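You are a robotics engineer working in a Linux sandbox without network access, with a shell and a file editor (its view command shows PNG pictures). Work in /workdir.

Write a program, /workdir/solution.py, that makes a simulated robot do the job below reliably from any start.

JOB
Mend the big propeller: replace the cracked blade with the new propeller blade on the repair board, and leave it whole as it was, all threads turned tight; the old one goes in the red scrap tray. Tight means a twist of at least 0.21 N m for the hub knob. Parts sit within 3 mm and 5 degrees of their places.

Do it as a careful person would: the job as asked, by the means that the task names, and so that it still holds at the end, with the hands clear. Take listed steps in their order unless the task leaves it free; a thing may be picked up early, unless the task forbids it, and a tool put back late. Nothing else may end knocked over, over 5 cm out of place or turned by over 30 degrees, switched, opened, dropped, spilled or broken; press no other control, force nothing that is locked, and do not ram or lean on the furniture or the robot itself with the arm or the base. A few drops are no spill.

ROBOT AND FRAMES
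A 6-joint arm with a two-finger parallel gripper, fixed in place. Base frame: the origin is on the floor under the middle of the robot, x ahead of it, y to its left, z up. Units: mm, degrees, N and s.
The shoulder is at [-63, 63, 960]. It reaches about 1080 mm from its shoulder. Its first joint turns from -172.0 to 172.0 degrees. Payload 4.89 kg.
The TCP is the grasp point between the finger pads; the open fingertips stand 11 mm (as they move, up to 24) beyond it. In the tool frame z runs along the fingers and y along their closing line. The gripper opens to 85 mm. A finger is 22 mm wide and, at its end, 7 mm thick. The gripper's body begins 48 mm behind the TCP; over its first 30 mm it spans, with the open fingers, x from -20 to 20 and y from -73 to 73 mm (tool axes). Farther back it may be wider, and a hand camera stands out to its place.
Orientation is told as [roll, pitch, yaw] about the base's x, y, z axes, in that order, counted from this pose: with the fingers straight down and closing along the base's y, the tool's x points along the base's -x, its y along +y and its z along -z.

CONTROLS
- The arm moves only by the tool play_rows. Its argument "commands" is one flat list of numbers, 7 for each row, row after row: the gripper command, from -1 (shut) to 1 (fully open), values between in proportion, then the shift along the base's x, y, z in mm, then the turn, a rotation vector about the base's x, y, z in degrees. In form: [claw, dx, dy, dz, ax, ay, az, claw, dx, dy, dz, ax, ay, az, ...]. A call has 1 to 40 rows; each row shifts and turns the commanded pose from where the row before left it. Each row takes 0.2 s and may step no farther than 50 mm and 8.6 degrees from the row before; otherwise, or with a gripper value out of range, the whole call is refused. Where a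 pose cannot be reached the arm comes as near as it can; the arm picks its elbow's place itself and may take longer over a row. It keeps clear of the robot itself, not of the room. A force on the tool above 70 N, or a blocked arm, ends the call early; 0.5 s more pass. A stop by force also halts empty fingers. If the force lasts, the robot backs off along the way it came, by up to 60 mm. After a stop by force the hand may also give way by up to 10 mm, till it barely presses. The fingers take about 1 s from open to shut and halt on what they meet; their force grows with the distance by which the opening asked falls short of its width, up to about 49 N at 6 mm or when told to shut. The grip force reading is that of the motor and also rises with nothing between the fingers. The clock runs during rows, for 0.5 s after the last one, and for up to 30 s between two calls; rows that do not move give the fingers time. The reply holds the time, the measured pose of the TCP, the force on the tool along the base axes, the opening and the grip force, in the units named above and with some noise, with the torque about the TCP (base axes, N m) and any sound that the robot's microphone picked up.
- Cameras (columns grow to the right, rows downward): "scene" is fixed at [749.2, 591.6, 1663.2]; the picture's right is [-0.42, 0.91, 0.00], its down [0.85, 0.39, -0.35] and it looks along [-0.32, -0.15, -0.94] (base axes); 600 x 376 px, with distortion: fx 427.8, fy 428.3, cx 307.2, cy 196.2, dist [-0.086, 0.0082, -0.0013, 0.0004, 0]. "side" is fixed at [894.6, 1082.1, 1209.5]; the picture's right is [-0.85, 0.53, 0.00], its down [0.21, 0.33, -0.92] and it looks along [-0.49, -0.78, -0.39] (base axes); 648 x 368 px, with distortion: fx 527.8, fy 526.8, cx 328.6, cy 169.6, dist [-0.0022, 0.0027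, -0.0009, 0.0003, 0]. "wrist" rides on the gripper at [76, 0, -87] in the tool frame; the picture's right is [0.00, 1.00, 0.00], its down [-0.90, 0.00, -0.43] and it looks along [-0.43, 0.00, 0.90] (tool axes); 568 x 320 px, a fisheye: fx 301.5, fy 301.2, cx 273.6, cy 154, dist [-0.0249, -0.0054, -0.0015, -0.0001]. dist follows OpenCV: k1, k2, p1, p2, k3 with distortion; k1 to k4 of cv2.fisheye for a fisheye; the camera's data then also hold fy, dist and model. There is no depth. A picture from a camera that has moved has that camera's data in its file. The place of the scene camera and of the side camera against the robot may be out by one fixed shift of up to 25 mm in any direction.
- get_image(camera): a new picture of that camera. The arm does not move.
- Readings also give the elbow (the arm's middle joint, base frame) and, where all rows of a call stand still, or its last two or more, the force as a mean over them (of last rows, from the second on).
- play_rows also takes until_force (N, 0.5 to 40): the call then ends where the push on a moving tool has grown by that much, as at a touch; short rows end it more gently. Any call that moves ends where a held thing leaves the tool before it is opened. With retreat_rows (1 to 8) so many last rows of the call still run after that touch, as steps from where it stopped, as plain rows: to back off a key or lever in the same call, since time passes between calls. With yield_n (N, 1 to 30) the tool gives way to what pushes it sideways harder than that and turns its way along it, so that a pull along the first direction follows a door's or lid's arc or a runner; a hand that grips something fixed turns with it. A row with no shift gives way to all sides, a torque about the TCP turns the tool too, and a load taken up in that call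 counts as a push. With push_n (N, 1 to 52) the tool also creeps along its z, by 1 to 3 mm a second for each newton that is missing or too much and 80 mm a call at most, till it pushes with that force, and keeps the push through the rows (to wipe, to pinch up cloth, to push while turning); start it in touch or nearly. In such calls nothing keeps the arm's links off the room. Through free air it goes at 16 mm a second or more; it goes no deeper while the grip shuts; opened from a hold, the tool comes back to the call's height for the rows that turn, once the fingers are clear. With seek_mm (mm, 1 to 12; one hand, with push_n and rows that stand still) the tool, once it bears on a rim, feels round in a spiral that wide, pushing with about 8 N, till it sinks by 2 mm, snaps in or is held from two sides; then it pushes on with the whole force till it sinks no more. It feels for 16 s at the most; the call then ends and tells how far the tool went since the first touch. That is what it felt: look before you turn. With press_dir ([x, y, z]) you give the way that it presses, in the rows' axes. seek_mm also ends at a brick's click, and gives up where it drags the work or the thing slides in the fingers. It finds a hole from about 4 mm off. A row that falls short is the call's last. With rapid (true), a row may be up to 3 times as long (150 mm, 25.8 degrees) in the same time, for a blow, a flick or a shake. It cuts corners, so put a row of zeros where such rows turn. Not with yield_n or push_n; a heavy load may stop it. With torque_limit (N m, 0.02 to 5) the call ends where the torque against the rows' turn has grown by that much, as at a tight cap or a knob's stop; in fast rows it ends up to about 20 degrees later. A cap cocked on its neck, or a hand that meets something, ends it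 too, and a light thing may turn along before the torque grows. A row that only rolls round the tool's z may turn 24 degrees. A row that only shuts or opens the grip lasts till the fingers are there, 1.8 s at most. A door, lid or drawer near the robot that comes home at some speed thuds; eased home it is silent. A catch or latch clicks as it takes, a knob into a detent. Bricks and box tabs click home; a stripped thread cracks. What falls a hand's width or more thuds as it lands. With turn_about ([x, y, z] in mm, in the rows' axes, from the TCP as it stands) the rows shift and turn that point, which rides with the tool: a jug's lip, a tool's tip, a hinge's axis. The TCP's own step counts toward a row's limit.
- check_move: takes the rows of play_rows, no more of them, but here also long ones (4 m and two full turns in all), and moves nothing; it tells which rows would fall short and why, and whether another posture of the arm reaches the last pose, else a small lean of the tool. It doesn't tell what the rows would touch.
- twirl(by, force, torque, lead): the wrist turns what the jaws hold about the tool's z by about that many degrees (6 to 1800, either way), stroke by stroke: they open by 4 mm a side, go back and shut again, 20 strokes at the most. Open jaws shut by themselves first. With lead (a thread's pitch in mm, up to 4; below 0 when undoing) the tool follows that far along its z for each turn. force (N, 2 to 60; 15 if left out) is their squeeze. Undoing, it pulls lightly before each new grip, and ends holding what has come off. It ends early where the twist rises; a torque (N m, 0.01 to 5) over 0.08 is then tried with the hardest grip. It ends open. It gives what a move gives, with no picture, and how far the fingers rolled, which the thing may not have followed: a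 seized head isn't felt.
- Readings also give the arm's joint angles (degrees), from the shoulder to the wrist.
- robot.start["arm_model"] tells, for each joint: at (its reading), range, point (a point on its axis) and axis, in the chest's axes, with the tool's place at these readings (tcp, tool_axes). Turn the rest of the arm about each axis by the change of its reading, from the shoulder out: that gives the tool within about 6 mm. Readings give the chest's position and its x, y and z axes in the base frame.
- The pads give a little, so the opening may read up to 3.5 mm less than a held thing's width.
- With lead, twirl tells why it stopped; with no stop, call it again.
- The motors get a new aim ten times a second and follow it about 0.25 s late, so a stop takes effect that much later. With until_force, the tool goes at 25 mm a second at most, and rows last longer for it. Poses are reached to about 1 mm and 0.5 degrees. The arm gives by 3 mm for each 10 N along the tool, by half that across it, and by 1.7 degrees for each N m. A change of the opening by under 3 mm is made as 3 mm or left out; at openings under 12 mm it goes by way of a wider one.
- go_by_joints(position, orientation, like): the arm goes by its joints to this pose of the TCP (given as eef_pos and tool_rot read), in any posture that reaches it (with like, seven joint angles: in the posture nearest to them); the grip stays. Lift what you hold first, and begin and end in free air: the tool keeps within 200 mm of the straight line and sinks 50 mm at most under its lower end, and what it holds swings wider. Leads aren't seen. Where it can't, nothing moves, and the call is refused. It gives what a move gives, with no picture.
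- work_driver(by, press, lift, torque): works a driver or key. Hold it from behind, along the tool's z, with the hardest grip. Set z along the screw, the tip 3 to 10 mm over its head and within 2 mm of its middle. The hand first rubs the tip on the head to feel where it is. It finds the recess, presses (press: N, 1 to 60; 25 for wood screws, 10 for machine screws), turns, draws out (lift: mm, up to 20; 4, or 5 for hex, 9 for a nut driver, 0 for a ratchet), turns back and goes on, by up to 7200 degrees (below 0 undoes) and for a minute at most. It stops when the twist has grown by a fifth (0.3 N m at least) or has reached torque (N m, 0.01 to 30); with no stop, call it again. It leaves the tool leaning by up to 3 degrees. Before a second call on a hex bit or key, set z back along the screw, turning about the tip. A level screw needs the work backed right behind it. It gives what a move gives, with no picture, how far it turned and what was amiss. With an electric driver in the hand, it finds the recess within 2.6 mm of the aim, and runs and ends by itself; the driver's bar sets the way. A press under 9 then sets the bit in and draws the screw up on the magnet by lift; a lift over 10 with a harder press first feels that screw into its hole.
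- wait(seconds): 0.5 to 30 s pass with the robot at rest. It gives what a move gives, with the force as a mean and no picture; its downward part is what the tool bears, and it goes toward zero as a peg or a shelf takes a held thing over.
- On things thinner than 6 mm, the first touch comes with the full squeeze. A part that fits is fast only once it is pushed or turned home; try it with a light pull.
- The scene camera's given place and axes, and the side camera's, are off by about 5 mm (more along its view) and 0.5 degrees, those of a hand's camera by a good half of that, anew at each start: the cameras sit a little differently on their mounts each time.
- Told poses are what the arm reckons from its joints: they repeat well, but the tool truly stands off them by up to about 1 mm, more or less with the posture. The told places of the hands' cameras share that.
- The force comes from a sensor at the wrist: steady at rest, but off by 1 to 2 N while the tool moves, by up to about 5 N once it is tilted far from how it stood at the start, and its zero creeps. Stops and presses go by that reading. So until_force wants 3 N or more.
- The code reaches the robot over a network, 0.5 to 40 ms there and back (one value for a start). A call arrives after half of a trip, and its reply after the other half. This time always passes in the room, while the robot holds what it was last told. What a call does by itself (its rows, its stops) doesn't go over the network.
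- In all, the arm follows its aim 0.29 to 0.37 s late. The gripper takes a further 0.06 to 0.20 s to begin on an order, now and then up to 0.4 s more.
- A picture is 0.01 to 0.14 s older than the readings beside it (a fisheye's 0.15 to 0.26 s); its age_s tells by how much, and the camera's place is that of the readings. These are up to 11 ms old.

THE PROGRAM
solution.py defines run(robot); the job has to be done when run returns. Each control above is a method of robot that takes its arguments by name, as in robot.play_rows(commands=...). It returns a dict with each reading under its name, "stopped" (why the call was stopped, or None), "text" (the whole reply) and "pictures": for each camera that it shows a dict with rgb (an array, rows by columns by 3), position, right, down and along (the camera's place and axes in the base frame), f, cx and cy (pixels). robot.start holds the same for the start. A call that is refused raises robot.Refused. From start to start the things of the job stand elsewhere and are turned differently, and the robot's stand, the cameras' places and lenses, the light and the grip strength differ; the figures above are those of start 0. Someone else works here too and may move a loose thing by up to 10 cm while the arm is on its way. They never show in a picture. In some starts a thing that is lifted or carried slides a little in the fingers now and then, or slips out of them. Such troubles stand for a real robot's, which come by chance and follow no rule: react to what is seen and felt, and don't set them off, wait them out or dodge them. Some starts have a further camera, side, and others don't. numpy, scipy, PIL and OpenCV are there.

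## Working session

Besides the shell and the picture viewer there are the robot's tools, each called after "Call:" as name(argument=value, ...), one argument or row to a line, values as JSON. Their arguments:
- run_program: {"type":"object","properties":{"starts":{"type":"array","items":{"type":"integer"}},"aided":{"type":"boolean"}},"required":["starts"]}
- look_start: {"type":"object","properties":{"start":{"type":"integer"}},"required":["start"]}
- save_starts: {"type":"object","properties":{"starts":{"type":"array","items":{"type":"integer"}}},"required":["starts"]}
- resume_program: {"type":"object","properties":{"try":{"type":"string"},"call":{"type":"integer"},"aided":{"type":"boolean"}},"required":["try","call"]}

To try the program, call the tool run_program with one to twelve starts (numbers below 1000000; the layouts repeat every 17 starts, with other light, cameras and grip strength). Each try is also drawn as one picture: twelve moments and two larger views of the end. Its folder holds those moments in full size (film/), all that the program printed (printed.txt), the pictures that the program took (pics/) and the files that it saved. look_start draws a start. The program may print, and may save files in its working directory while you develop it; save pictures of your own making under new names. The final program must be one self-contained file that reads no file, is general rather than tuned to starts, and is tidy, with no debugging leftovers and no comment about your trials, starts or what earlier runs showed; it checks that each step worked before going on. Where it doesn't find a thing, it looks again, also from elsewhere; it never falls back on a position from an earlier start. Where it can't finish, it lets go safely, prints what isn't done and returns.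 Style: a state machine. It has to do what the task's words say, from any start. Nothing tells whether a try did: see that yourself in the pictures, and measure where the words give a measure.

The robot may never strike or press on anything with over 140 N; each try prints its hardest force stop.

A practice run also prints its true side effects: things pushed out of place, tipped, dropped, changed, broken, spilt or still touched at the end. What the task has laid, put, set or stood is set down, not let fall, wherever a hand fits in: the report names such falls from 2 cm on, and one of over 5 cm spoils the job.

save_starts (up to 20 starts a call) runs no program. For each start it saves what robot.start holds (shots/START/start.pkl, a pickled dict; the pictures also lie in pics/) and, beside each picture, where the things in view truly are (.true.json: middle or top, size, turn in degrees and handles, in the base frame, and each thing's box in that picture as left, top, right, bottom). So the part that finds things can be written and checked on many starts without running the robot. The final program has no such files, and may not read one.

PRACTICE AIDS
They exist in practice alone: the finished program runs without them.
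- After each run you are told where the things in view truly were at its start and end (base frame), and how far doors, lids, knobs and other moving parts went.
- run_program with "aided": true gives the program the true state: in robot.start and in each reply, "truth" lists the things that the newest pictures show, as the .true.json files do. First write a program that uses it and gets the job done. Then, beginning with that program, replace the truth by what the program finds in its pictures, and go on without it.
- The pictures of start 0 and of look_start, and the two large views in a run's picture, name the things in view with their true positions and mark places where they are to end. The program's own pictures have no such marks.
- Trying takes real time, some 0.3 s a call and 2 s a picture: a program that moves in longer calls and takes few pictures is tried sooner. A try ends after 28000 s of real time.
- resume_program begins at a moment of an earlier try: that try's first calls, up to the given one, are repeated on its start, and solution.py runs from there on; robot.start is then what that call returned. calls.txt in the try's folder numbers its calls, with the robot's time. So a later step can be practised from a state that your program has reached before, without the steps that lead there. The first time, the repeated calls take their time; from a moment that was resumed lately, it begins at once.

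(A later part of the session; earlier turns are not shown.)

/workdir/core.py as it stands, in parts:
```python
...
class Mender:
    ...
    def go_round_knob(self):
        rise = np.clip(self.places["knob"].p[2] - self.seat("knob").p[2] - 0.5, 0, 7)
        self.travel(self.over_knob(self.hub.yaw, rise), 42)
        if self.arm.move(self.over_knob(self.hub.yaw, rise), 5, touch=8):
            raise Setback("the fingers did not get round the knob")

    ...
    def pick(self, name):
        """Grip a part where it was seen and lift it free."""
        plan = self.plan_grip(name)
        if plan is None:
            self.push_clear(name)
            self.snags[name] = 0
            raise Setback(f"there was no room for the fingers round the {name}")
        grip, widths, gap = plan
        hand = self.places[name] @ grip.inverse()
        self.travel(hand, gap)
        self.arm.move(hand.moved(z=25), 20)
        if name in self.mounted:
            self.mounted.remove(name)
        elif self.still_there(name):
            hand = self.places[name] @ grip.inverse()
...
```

Call:
run_program(
  starts=[1725,1726,1727,1728,1729,1730,1734,1736],
  aided=true,
)

```text
start 1725: the program ran to its end; ended at 645 s after 389 calls; force stops 0; side effects: none; picture: runs/048_start1725/film.png
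truly, at the start (base frame, mm): propeller blade middle [670.0, 567.0, 812.0], turned 135.0 degrees; propeller blade middle [532.0, 536.0, 778.0], turned -45.0 degrees; hub yoke middle [739.0, 499.0, 820.0], turned -45.0 degrees; hub knob middle [739.0, 499.0, 832.0], turned -45.0 degrees; cracked blade middle [808.0, 430.0, 812.0], turned -45.0 degrees; scrap top [781.0, 286.0, 766.0], turned -45.0 degrees; red scrap tray middle [781.0, 286.0, 775.0], turned -45.0 degrees; repair board middle [697.0, 456.0, 767.0], turned -45.0 degrees
truly, at the end (base frame, mm): propeller blade middle [670.0, 568.0, 812.0], turned 134.0 degrees; propeller blade middle [808.0, 429.0, 812.0], turned -45.0 degrees; hub yoke middle [616.0, 417.0, 766.0], turned -49.0 degrees; hub knob middle [668.0, 371.0, 769.0], turned 135.0 degrees; cracked blade middle [783.0, 285.0, 768.0], turned -44.0 degrees; scrap top [781.0, 286.0, 766.0], turned -45.0 degrees; propeller stand middle [739.0, 499.0, 797.0], turned -45.0 degrees; repair board middle [697.0, 456.0, 767.0], turned -45.0 degrees; red scrap tray middle [781.0, 286.0, 775.0], turned -45.0 degrees; lock nut middle [822.0, 672.0, 877.0], turned -45.0 degrees; aisle side small motor middle [822.0, 672.0, 857.0], turned to 0.0 degrees (shut 0.0, open 360.0); aisle side propeller middle [806.0, 679.0, 870.0], turned -45.0 degrees; outer propeller middle [1019.0, 604.0, 870.0], turned -45.0 degrees; outer small motor middle [1019.0, 620.0, 857.0], turned to -0.0 degrees (shut 0.0, open 360.0); flight pack middle [1055.0, 303.0, 768.0], turned -52.0 degrees; battery strap middle [949.0, 760.0, 901.0], turned to -0.0 degrees (shut 0.0, open 150.0)
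truly, parts that move: aisle side small motor turns from 0 (shut) to 360 (open) degrees: 0 at the start, 0 to 0 on the way, 0 at the end; outer small motor turns from 0 (shut) to 360 (open) degrees: -0 at the start, -0 to -0 on the way, -0 at the end; battery strap turns from 0 (shut) to 150 (open) degrees: -0 at the start, -0 to -0 on the way, -0 at the end; phone stand turns from 0 (shut) to 44 (open) degrees: 44 at the start, 44 to 44 on the way, 44 at the end; phone power button slides from 0 (shut) to 1 (open) mm: -0 at the start, -0 to -0 on the way, -0 at the end; aisle side heavy motor turns from 0 (shut) to 360 (open) degrees: 0 at the start, 0 to 0 on the way, 0 at the end; receiver record button slides from 0 (shut) to 1 (open) mm: -0 at the start, -0 to -0 on the way, -0 at the end; receiver channel button slides from 0 (shut) to 1 (open) mm: -0 at the start, -0 to -0 on the way, -0 at the end

start 1726: the program ran to its end; ended at 626 s after 367 calls; force stops 0; side effects: none; picture: runs/048_start1726/film.png
truly, at the start (base frame, mm): propeller blade middle [635.0, 603.0, 812.0], turned 135.0 degrees; propeller blade middle [497.0, 571.0, 778.0], turned -45.0 degrees; hub yoke middle [704.0, 534.0, 820.0], turned -45.0 degrees; hub knob middle [704.0, 534.0, 832.0], turned -45.0 degrees; cracked blade middle [773.0, 465.0, 812.0], turned -45.0 degrees; scrap top [746.0, 322.0, 766.0], turned -45.0 degrees; propeller nut middle [291.0, 923.0, 907.0], turned -45.0 degrees; aisle side heavy motor middle [291.0, 923.0, 860.0], turned to 0.0 degrees (shut 0.0, open 360.0)
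truly, at the end (base frame, mm): propeller blade middle [635.0, 603.0, 812.0], turned 135.0 degrees; propeller blade middle [772.0, 465.0, 812.0], turned -45.0 degrees; hub yoke middle [583.0, 456.0, 766.0], turned -45.0 degrees; hub knob middle [633.0, 407.0, 769.0], turned 135.0 degrees; cracked blade middle [743.0, 315.0, 768.0], turned -44.0 degrees; scrap top [741.0, 316.0, 766.0], turned -44.0 degrees; propeller stand middle [704.0, 534.0, 797.0], turned -45.0 degrees; repair board middle [661.0, 491.0, 767.0], turned -45.0 degrees; red scrap tray middle [741.0, 316.0, 775.0], turned -44.0 degrees; aisle side small motor middle [787.0, 708.0, 857.0], turned to 0.0 degrees (shut 0.0, open 360.0); aisle side propeller middle [771.0, 715.0, 870.0], turned -45.0 degrees; lock nut middle [984.0, 655.0, 877.0], turned -45.0 degrees; outer propeller middle [983.0, 639.0, 870.0], turned -45.0 degrees; outer small motor middle [984.0, 655.0, 857.0], turned to -0.0 degrees (shut 0.0, open 360.0); flight pack middle [1020.0, 338.0, 768.0], turned -52.0 degrees; battery strap middle [914.0, 796.0, 901.0], turned to -0.0 degrees (shut 0.0, open 150.0)
truly, parts that move: aisle side heavy motor turns from 0 (shut) to 360 (open) degrees: 0 at the start, 0 to 0 on the way, 0 at the end; aisle side small motor turns from 0 (shut) to 360 (open) degrees: 0 at the start, 0 to 0 on the way, 0 at the end; outer small motor turns from 0 (shut) to 360 (open) degrees: -0 at the start, -0 to -0 on the way, -0 at the end; battery strap turns from 0 (shut) to 150 (open) degrees: -0 at the start, -0 to -0 on the way, -0 at the end; phone stand turns from 0 (shut) to 44 (open) degrees: 44 at the start, 44 to 44 on the way, 44 at the end; receiver power button slides from 0 (shut) to 1 (open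) mm: -0 at the start, -0 to -0 on the way, -0 at the end; receiver search button slides from 0 (shut) to 1 (open) mm: -0 at the start, -0 to -0 on the way, -0 at the end; phone power button slides from 0 (shut) to 1 (open) mm: -0 at the start, -0 to -0 on the way, -0 at the end

start 1727: the program ran to its end; ended at 773 s after 529 calls; force stops 0; side effects: none; picture: runs/048_start1727/film.png
truly, at the start (base frame, mm): propeller blade middle [705.0, 603.0, 812.0], turned 135.0 degrees; propeller blade middle [567.0, 571.0, 778.0], turned -45.0 degrees; hub yoke middle [774.0, 534.0, 820.0], turned -45.0 degrees; hub knob middle [774.0, 534.0, 832.0], turned -45.0 degrees; cracked blade middle [843.0, 465.0, 812.0], turned -45.0 degrees; scrap top [817.0, 322.0, 766.0], turned -45.0 degrees
truly, at the end (base frame, mm): propeller blade middle [706.0, 603.0, 812.0], turned 134.0 degrees; propeller blade middle [843.0, 465.0, 812.0], turned -45.0 degrees; hub yoke middle [653.0, 456.0, 766.0], turned -45.0 degrees; hub knob middle [704.0, 406.0, 769.0], turned 135.0 degrees; cracked blade middle [818.0, 320.0, 768.0], turned -46.0 degrees; scrap top [817.0, 322.0, 766.0], turned -45.0 degrees; propeller stand middle [774.0, 534.0, 797.0], turned -45.0 degrees; repair board middle [732.0, 492.0, 767.0], turned -45.0 degrees; red scrap tray middle [817.0, 322.0, 775.0], turned -45.0 degrees; lock nut middle [857.0, 708.0, 877.0], turned -45.0 degrees; aisle side small motor middle [857.0, 708.0, 857.0], turned to 0.0 degrees (shut 0.0, open 360.0); aisle side propeller middle [841.0, 715.0, 870.0], turned -45.0 degrees; outer propeller middle [1054.0, 640.0, 870.0], turned -45.0 degrees; outer small motor middle [1054.0, 655.0, 857.0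], turned to -0.0 degrees (shut 0.0, open 360.0); flight pack middle [1090.0, 338.0, 768.0], turned -52.0 degrees; cream flight battery middle [936.0, 809.0, 881.0], turned -45.0 degrees
truly, parts that move: aisle side small motor turns from 0 (shut) to 360 (open) degrees: 0 at the start, 0 to 0 on the way, 0 at the end; outer small motor turns from 0 (shut) to 360 (open) degrees: -0 at the start, -0 to -0 on the way, -0 at the end; battery strap turns from 0 (shut) to 150 (open) degrees: -0 at the start, -0 to -0 on the way, -0 at the end; phone stand turns from 0 (shut) to 44 (open) degrees: 44 at the start, 44 to 44 on the way, 44 at the end; receiver channel button slides from 0 (shut) to 1 (open) mm: -0 at the start, -0 to -0 on the way, -0 at the end; phone power button slides from 0 (shut) to 1 (open) mm: -0 at the start, -0 to -0 on the way, -0 at the end; aisle side heavy motor turns from 0 (shut) to 360 (open) degrees: 0 at the start, 0 to 0 on the way, 0 at the end; receiver record button slides from 0 (shut) to 1 (open) mm: -0 at the start, -0 to -0 on the way, -0 at the end

start 1728: the program ran to its end; ended at 569 s after 329 calls; force stops 0; side effects: none; picture: runs/048_start1728/film.png
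truly, at the start (base frame, mm): propeller blade middle [635.0, 532.0, 812.0], turned 135.0 degrees; propeller blade middle [497.0, 500.0, 778.0], turned -45.0 degrees; hub yoke middle [704.0, 463.0, 820.0], turned -45.0 degrees; hub knob middle [704.0, 463.0, 832.0], turned -45.0 degrees; cracked blade middle [773.0, 394.0, 812.0], turned -45.0 degrees; scrap top [746.0, 251.0, 766.0], turned -45.0 degrees; propeller nut middle [291.0, 853.0, 907.0], turned -45.0 degrees; aisle side heavy motor middle [291.0, 853.0, 860.0], turned to 0.0 degrees (shut 0.0, open 360.0)
truly, at the end (base frame, mm): propeller blade middle [635.0, 532.0, 812.0], turned 135.0 degrees; propeller blade middle [772.0, 394.0, 812.0], turned -45.0 degrees; hub yoke middle [583.0, 385.0, 766.0], turned -45.0 degrees; hub knob middle [633.0, 337.0, 769.0], turned 135.0 degrees; cracked blade middle [747.0, 250.0, 772.0], turned -45.0 degrees; scrap top [746.0, 251.0, 766.0], turned -45.0 degrees; propeller stand middle [704.0, 463.0, 797.0], turned -45.0 degrees; repair board middle [661.0, 421.0, 767.0], turned -45.0 degrees; red scrap tray middle [746.0, 251.0, 775.0], turned -45.0 degrees; aisle side small motor middle [787.0, 637.0, 857.0], turned to 0.0 degrees (shut 0.0, open 360.0); aisle side propeller middle [771.0, 644.0, 870.0], turned -45.0 degrees; outer propeller middle [983.0, 569.0, 870.0], turned -45.0 degrees; outer small motor middle [984.0, 584.0, 857.0], turned to -0.0 degrees (shut 0.0, open 360.0); flight pack middle [1020.0, 267.0, 768.0], turned -52.0 degrees; battery strap middle [914.0, 725.0, 901.0], turned to -0.0 degrees (shut 0.0, open 150.0); cream flight battery middle [866.0, 738.0, 881.0], turned -45.0 degrees
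truly, parts that move: aisle side heavy motor turns from 0 (shut) to 360 (open) degrees: 0 at the start, 0 to 0 on the way, 0 at the end; aisle side small motor turns from 0 (shut) to 360 (open) degrees: 0 at the start, 0 to 0 on the way, 0 at the end; outer small motor turns from 0 (shut) to 360 (open) degrees: -0 at the start, -0 to -0 on the way, -0 at the end; battery strap turns from 0 (shut) to 150 (open) degrees: -0 at the start, -0 to -0 on the way, -0 at the end; phone stand turns from 0 (shut) to 44 (open) degrees: 44 at the start, 44 to 44 on the way, 44 at the end; receiver power button slides from 0 (shut) to 1 (open) mm: -0 at the start, -0 to -0 on the way, -0 at the end; receiver search button slides from 0 (shut) to 1 (open) mm: -0 at the start, -0 to -0 on the way, -0 at the end; phone power button slides from 0 (shut) to 1 (open) mm: -0 at the start, -0 to -0 on the way, -0 at the end

start 1729: the program ran to its end; ended at 777 s after 461 calls; force stops 0; side effects: none; picture: runs/048_start1729/film.png
truly, at the start (base frame, mm): propeller blade middle [635.0, 674.0, 812.0], turned 135.0 degrees; propeller blade middle [497.0, 642.0, 778.0], turned -45.0 degrees; hub yoke middle [704.0, 605.0, 820.0], turned -45.0 degrees; hub knob middle [704.0, 605.0, 832.0], turned -45.0 degrees; cracked blade middle [773.0, 536.0, 812.0], turned -45.0 degrees; scrap top [746.0, 392.0, 766.0], turned -45.0 degrees
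truly, at the end (base frame, mm): propeller blade middle [635.0, 674.0, 812.0], turned 134.0 degrees; propeller blade middle [772.0, 536.0, 812.0], turned -45.0 degrees; hub yoke middle [583.0, 527.0, 766.0], turned -45.0 degrees; hub knob middle [632.0, 478.0, 769.0], turned 134.0 degrees; cracked blade middle [748.0, 391.0, 768.0], turned -45.0 degrees; scrap top [746.0, 392.0, 766.0], turned -45.0 degrees; propeller stand middle [704.0, 605.0, 797.0], turned -45.0 degrees; repair board middle [661.0, 562.0, 767.0], turned -45.0 degrees; red scrap tray middle [746.0, 392.0, 775.0], turned -45.0 degrees; lock nut middle [787.0, 778.0, 877.0], turned -45.0 degrees; aisle side small motor middle [787.0, 778.0, 857.0], turned to 0.0 degrees (shut 0.0, open 360.0); aisle side propeller middle [771.0, 785.0, 870.0], turned -45.0 degrees; lock nut middle [984.0, 726.0, 877.0], turned -45.0 degrees; outer propeller middle [983.0, 710.0, 870.0], turned -45.0 degrees; outer small motor middle [984.0, 726.0, 857.0], turned to -0.0 degrees (shut 0.0, open 360.0); flight pack middle [1020.0, 409.0, 768.0], turned -52.0 degrees
truly, parts that move: aisle side small motor turns from 0 (shut) to 360 (open) degrees: 0 at the start, 0 to 0 on the way, 0 at the end; outer small motor turns from 0 (shut) to 360 (open) degrees: -0 at the start, -0 to -0 on the way, -0 at the end; battery strap turns from 0 (shut) to 150 (open) degrees: -0 at the start, -0 to -0 on the way, -0 at the end; receiver power button slides from 0 (shut) to 1 (open) mm: -0 at the start, -0 to -0 on the way, -0 at the end; receiver search button slides from 0 (shut) to 1 (open) mm: -0 at the start, -0 to -0 on the way, -0 at the end; receiver band button slides from 0 (shut) to 1 (open) mm: -0 at the start, -0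 to -0 on the way, -0 at the end; phone power button slides from 0 (shut) to 1 (open) mm: -0 at the start, -0 to -0 on the way, -0 at the end; aisle side heavy motor turns from 0 (shut) to 360 (open) degrees: 0 at the start, 0 to 0 on the way, 0 at the end

start 1730: the program ran to its end; ended at 600 s after 346 calls; force stops 0; side effects: none; picture: runs/048_start1730/film.png
truly, at the start (base frame, mm): propeller blade middle [599.0, 567.0, 812.0], turned 135.0 degrees; propeller blade middle [461.0, 536.0, 778.0], turned -45.0 degrees; hub yoke middle [668.0, 499.0, 820.0], turned -45.0 degrees; hub knob middle [668.0, 499.0, 832.0], turned -45.0 degrees; cracked blade middle [737.0, 430.0, 812.0], turned -45.0 degrees; scrap top [711.0, 286.0, 766.0], turned -45.0 degrees
truly, at the end (base frame, mm): propeller blade middle [599.0, 568.0, 812.0], turned 135.0 degrees; propeller blade middle [737.0, 430.0, 812.0], turned -45.0 degrees; hub yoke middle [547.0, 421.0, 766.0], turned -45.0 degrees; hub knob middle [598.0, 372.0, 769.0], turned 135.0 degrees; cracked blade middle [711.0, 286.0, 772.0], turned -45.0 degrees; scrap top [711.0, 286.0, 766.0], turned -45.0 degrees; propeller stand middle [668.0, 499.0, 797.0], turned -45.0 degrees; repair board middle [626.0, 456.0, 767.0], turned -45.0 degrees; red scrap tray middle [711.0, 286.0, 775.0], turned -45.0 degrees; lock nut middle [751.0, 672.0, 877.0], turned -45.0 degrees; aisle side small motor middle [751.0, 672.0, 857.0], turned to 0.0 degrees (shut 0.0, open 360.0); aisle side propeller middle [736.0, 679.0, 870.0], turned -45.0 degrees; outer propeller middle [948.0, 604.0, 870.0], turned -45.0 degrees; outer small motor middle [948.0, 620.0, 857.0], turned to -0.0 degrees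 (shut 0.0, open 360.0); flight pack middle [984.0, 303.0, 768.0], turned -52.0 degrees; battery strap middle [878.0, 760.0, 901.0], turned to -0.0 degrees (shut 0.0, open 150.0)
truly, parts that move: aisle side small motor turns from 0 (shut) to 360 (open) degrees: 0 at the start, 0 to 0 on the way, 0 at the end; outer small motor turns from 0 (shut) to 360 (open) degrees: -0 at the start, -0 to -0 on the way, -0 at the end; battery strap turns from 0 (shut) to 150 (open) degrees: -0 at the start, -0 to -0 on the way, -0 at the end; receiver power button slides from 0 (shut) to 1 (open) mm: -0 at the start, -0 to -0 on the way, -0 at the end; receiver search button slides from 0 (shut) to 1 (open) mm: -0 at the start, -0 to -0 on the way, -0 at the end; receiver band button slides from 0 (shut) to 1 (open) mm: -0 at the start, -0 to -0 on the way, -0 at the end; phone power button slides from 0 (shut) to 1 (open) mm: -0 at the start, -0 to -0 on the way, -0 at the end; phone stand turns from 0 (shut) to 44 (open) degrees: 44 at the start, 44 to 44 on the way, 44 at the end

start 1734: the program ran to its end; ended at 844 s after 546 calls; force stops 0; side effects: none; picture: runs/048_start1734/film.png
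truly, at the start (base frame, mm): propeller blade middle [564.0, 674.0, 812.0], turned 135.0 degrees; propeller blade middle [426.0, 642.0, 778.0], turned -45.0 degrees; hub yoke middle [633.0, 605.0, 820.0], turned -45.0 degrees; hub knob middle [633.0, 605.0, 832.0], turned -45.0 degrees; cracked blade middle [702.0, 536.0, 812.0], turned -45.0 degrees; scrap top [675.0, 392.0, 766.0], turned -45.0 degrees
truly, at the end (base frame, mm): propeller blade middle [564.0, 674.0, 812.0], turned 135.0 degrees; propeller blade middle [702.0, 536.0, 812.0], turned -45.0 degrees; hub yoke middle [512.0, 527.0, 766.0], turned -45.0 degrees; hub knob middle [562.0, 479.0, 769.0], turned 135.0 degrees; cracked blade middle [677.0, 394.0, 768.0], turned -44.0 degrees; scrap top [675.0, 392.0, 766.0], turned -45.0 degrees; propeller stand middle [633.0, 605.0, 797.0], turned -45.0 degrees; repair board middle [590.0, 562.0, 767.0], turned -45.0 degrees; red scrap tray middle [675.0, 392.0, 775.0], turned -45.0 degrees; aisle side small motor middle [716.0, 778.0, 857.0], turned to 0.0 degrees (shut 0.0, open 360.0); aisle side propeller middle [700.0, 785.0, 870.0], turned -45.0 degrees; lock nut middle [913.0, 726.0, 877.0], turned -45.0 degrees; outer propeller middle [913.0, 710.0, 870.0], turned -45.0 degrees; outer small motor middle [913.0, 726.0, 857.0], turned to -0.0 degrees (shut 0.0, open 360.0); flight pack middle [949.0, 409.0, 768.0], turned -52.0 degrees; battery strap middle [843.0, 866.0, 901.0], turned to -0.0 degrees (shut 0.0, open 150.0)
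truly, parts that move: aisle side small motor turns from 0 (shut) to 360 (open) degrees: 0 at the start, 0 to 0 on the way, 0 at the end; outer small motor turns from 0 (shut) to 360 (open) degrees: -0 at the start, -0 to -0 on the way, -0 at the end; battery strap turns from 0 (shut) to 150 (open) degrees: -0 at the start, -0 to -0 on the way, -0 at the end; phone stand turns from 0 (shut) to 44 (open) degrees: 44 at the start, 44 to 44 on the way, 44 at the end; receiver band button slides from 0 (shut) to 1 (open) mm: -0 at the start, -0 to -0 on the way, -0 at the end; phone power button slides from 0 (shut) to 1 (open) mm: -0 at the start, -0 to -0 on the way, -0 at the end; receiver record button slides from 0 (shut) to 1 (open) mm: -0 at the start, -0 to -0 on the way, -0 at the end; aisle side heavy motor turns from 0 (shut) to 360 (open) degrees: 0 at the start, 0 to 0 on the way, 0 at the end

start 1736: the program ran to its end; ended at 578 s after 329 calls; force stops 0; side effects: none; picture: runs/048_start1736/film.png
truly, at the start (base frame, mm): propeller blade middle [635.0, 603.0, 812.0], turned 135.0 degrees; propeller blade middle [497.0, 571.0, 778.0], turned -45.0 degrees; hub yoke middle [704.0, 534.0, 820.0], turned -45.0 degrees; hub knob middle [704.0, 534.0, 832.0], turned -45.0 degrees; cracked blade middle [773.0, 465.0, 812.0], turned -45.0 degrees; scrap top [746.0, 322.0, 766.0], turned -45.0 degrees; propeller nut middle [291.0, 923.0, 907.0], turned -45.0 degrees; aisle side heavy motor middle [291.0, 923.0, 860.0], turned to 0.0 degrees (shut 0.0, open 360.0)
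truly, at the end (base frame, mm): propeller blade middle [635.0, 603.0, 812.0], turned 135.0 degrees; propeller blade middle [772.0, 465.0, 812.0], turned -45.0 degrees; hub yoke middle [583.0, 456.0, 766.0], turned -45.0 degrees; hub knob middle [634.0, 406.0, 769.0], turned 135.0 degrees; cracked blade middle [748.0, 317.0, 772.0], turned -45.0 degrees; scrap top [742.0, 319.0, 766.0], turned -45.0 degrees; propeller stand middle [704.0, 534.0, 797.0], turned -45.0 degrees; repair board middle [661.0, 491.0, 767.0], turned -45.0 degrees; red scrap tray middle [742.0, 319.0, 775.0], turned -45.0 degrees; lock nut middle [787.0, 708.0, 877.0], turned -45.0 degrees; aisle side small motor middle [787.0, 708.0, 857.0], turned to 0.0 degrees (shut 0.0, open 360.0); aisle side propeller middle [771.0, 715.0, 870.0], turned -45.0 degrees; outer propeller middle [983.0, 639.0, 870.0], turned -45.0 degrees; outer small motor middle [984.0, 655.0, 857.0], turned to -0.0 degrees (shut 0.0, open 360.0); flight pack middle [1020.0, 338.0, 768.0], turned -52.0 degrees; phone power button middle [775.0, 828.0, 853.0], slid to -0.0 (shut 0.0, open 1.0)
truly, parts that move: aisle side heavy motor turns from 0 (shut) to 360 (open) degrees: 0 at the start, 0 to 0 on the way, 0 at the end; aisle side small motor turns from 0 (shut) to 360 (open) degrees: 0 at the start, 0 to 0 on the way, 0 at the end; battery strap turns from 0 (shut) to 150 (open) degrees: -0 at the start, -0 to -0 on the way, -0 at the end; outer small motor turns from 0 (shut) to 360 (open) degrees: -0 at the start, -0 to -0 on the way, -0 at the end; phone power button slides from 0 (shut) to 1 (open) mm: -0 at the start, -0 to -0 on the way, -0 at the end; receiver channel button slides from 0 (shut) to 1 (open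) mm: -0 at the start, -0 to -0 on the way, -0 at the end; receiver record button slides from 0 (shut) to 1 (open) mm: -0 at the start, -0 to -0 on the way, -0 at the end
```

```bash
cd /workdir && cp core.py solution.py && cmp core.py core_v10.py && for r in runs/048_*; do echo "$(basename $r): drops $(grep -c DROP $r/log.txt) | $(grep 'PRINT' $r/log.txt | grep -v dropped | sed 's/.*PRINT //; s/there was no room for the fingers round the/noroom/; s/cracked blade/cb/; s/the fingers did not//; s/scrap_blade: //' | cut -c1-60 | tr '\n' ';') | $(grep '==' $r/log.txt | awk '{print $4}' | uniq -c | awk '{printf "%s%s ",substr($2,1,9),$1}' | cut -d' ' -f5-)"; done; grep -n "open(\|pickle\|truth\|start [0-9]\|TODO" solution.py | grep -v "arm.open\|def open" 
```

```text
048_start1725: drops 3 | fit_blade:  close on the new blade; | scrap_bla3 fit_blade6 
048_start1726: drops 4 | noroom cb; | scrap_bla5 fit_blade4 
048_start1727: drops 4 | noroom cb;noroom cb; get round the cb;noroom cb; | scrap_bla9 fit_blade4 
048_start1728: drops 4 |  | scrap_bla4 fit_blade4 
048_start1729: drops 4 | turn_blade_over: noroom new blade;turn_blade_over:  get round the new blade;turn_blade_over: noroom new blade; | scrap_bla4 fit_blade3 turn_blad4 fit_blade2 
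048_start1730: drops 4 |  | scrap_bla4 fit_blade4 
048_start1734: drops 4 |  get round the cb; get round the cb;noroom cb;fit_blade:  close on the new blade; | scrap_bla8 fit_blade6 
048_start1736: drops 4 |  | scrap_bla4 fit_blade4 
```

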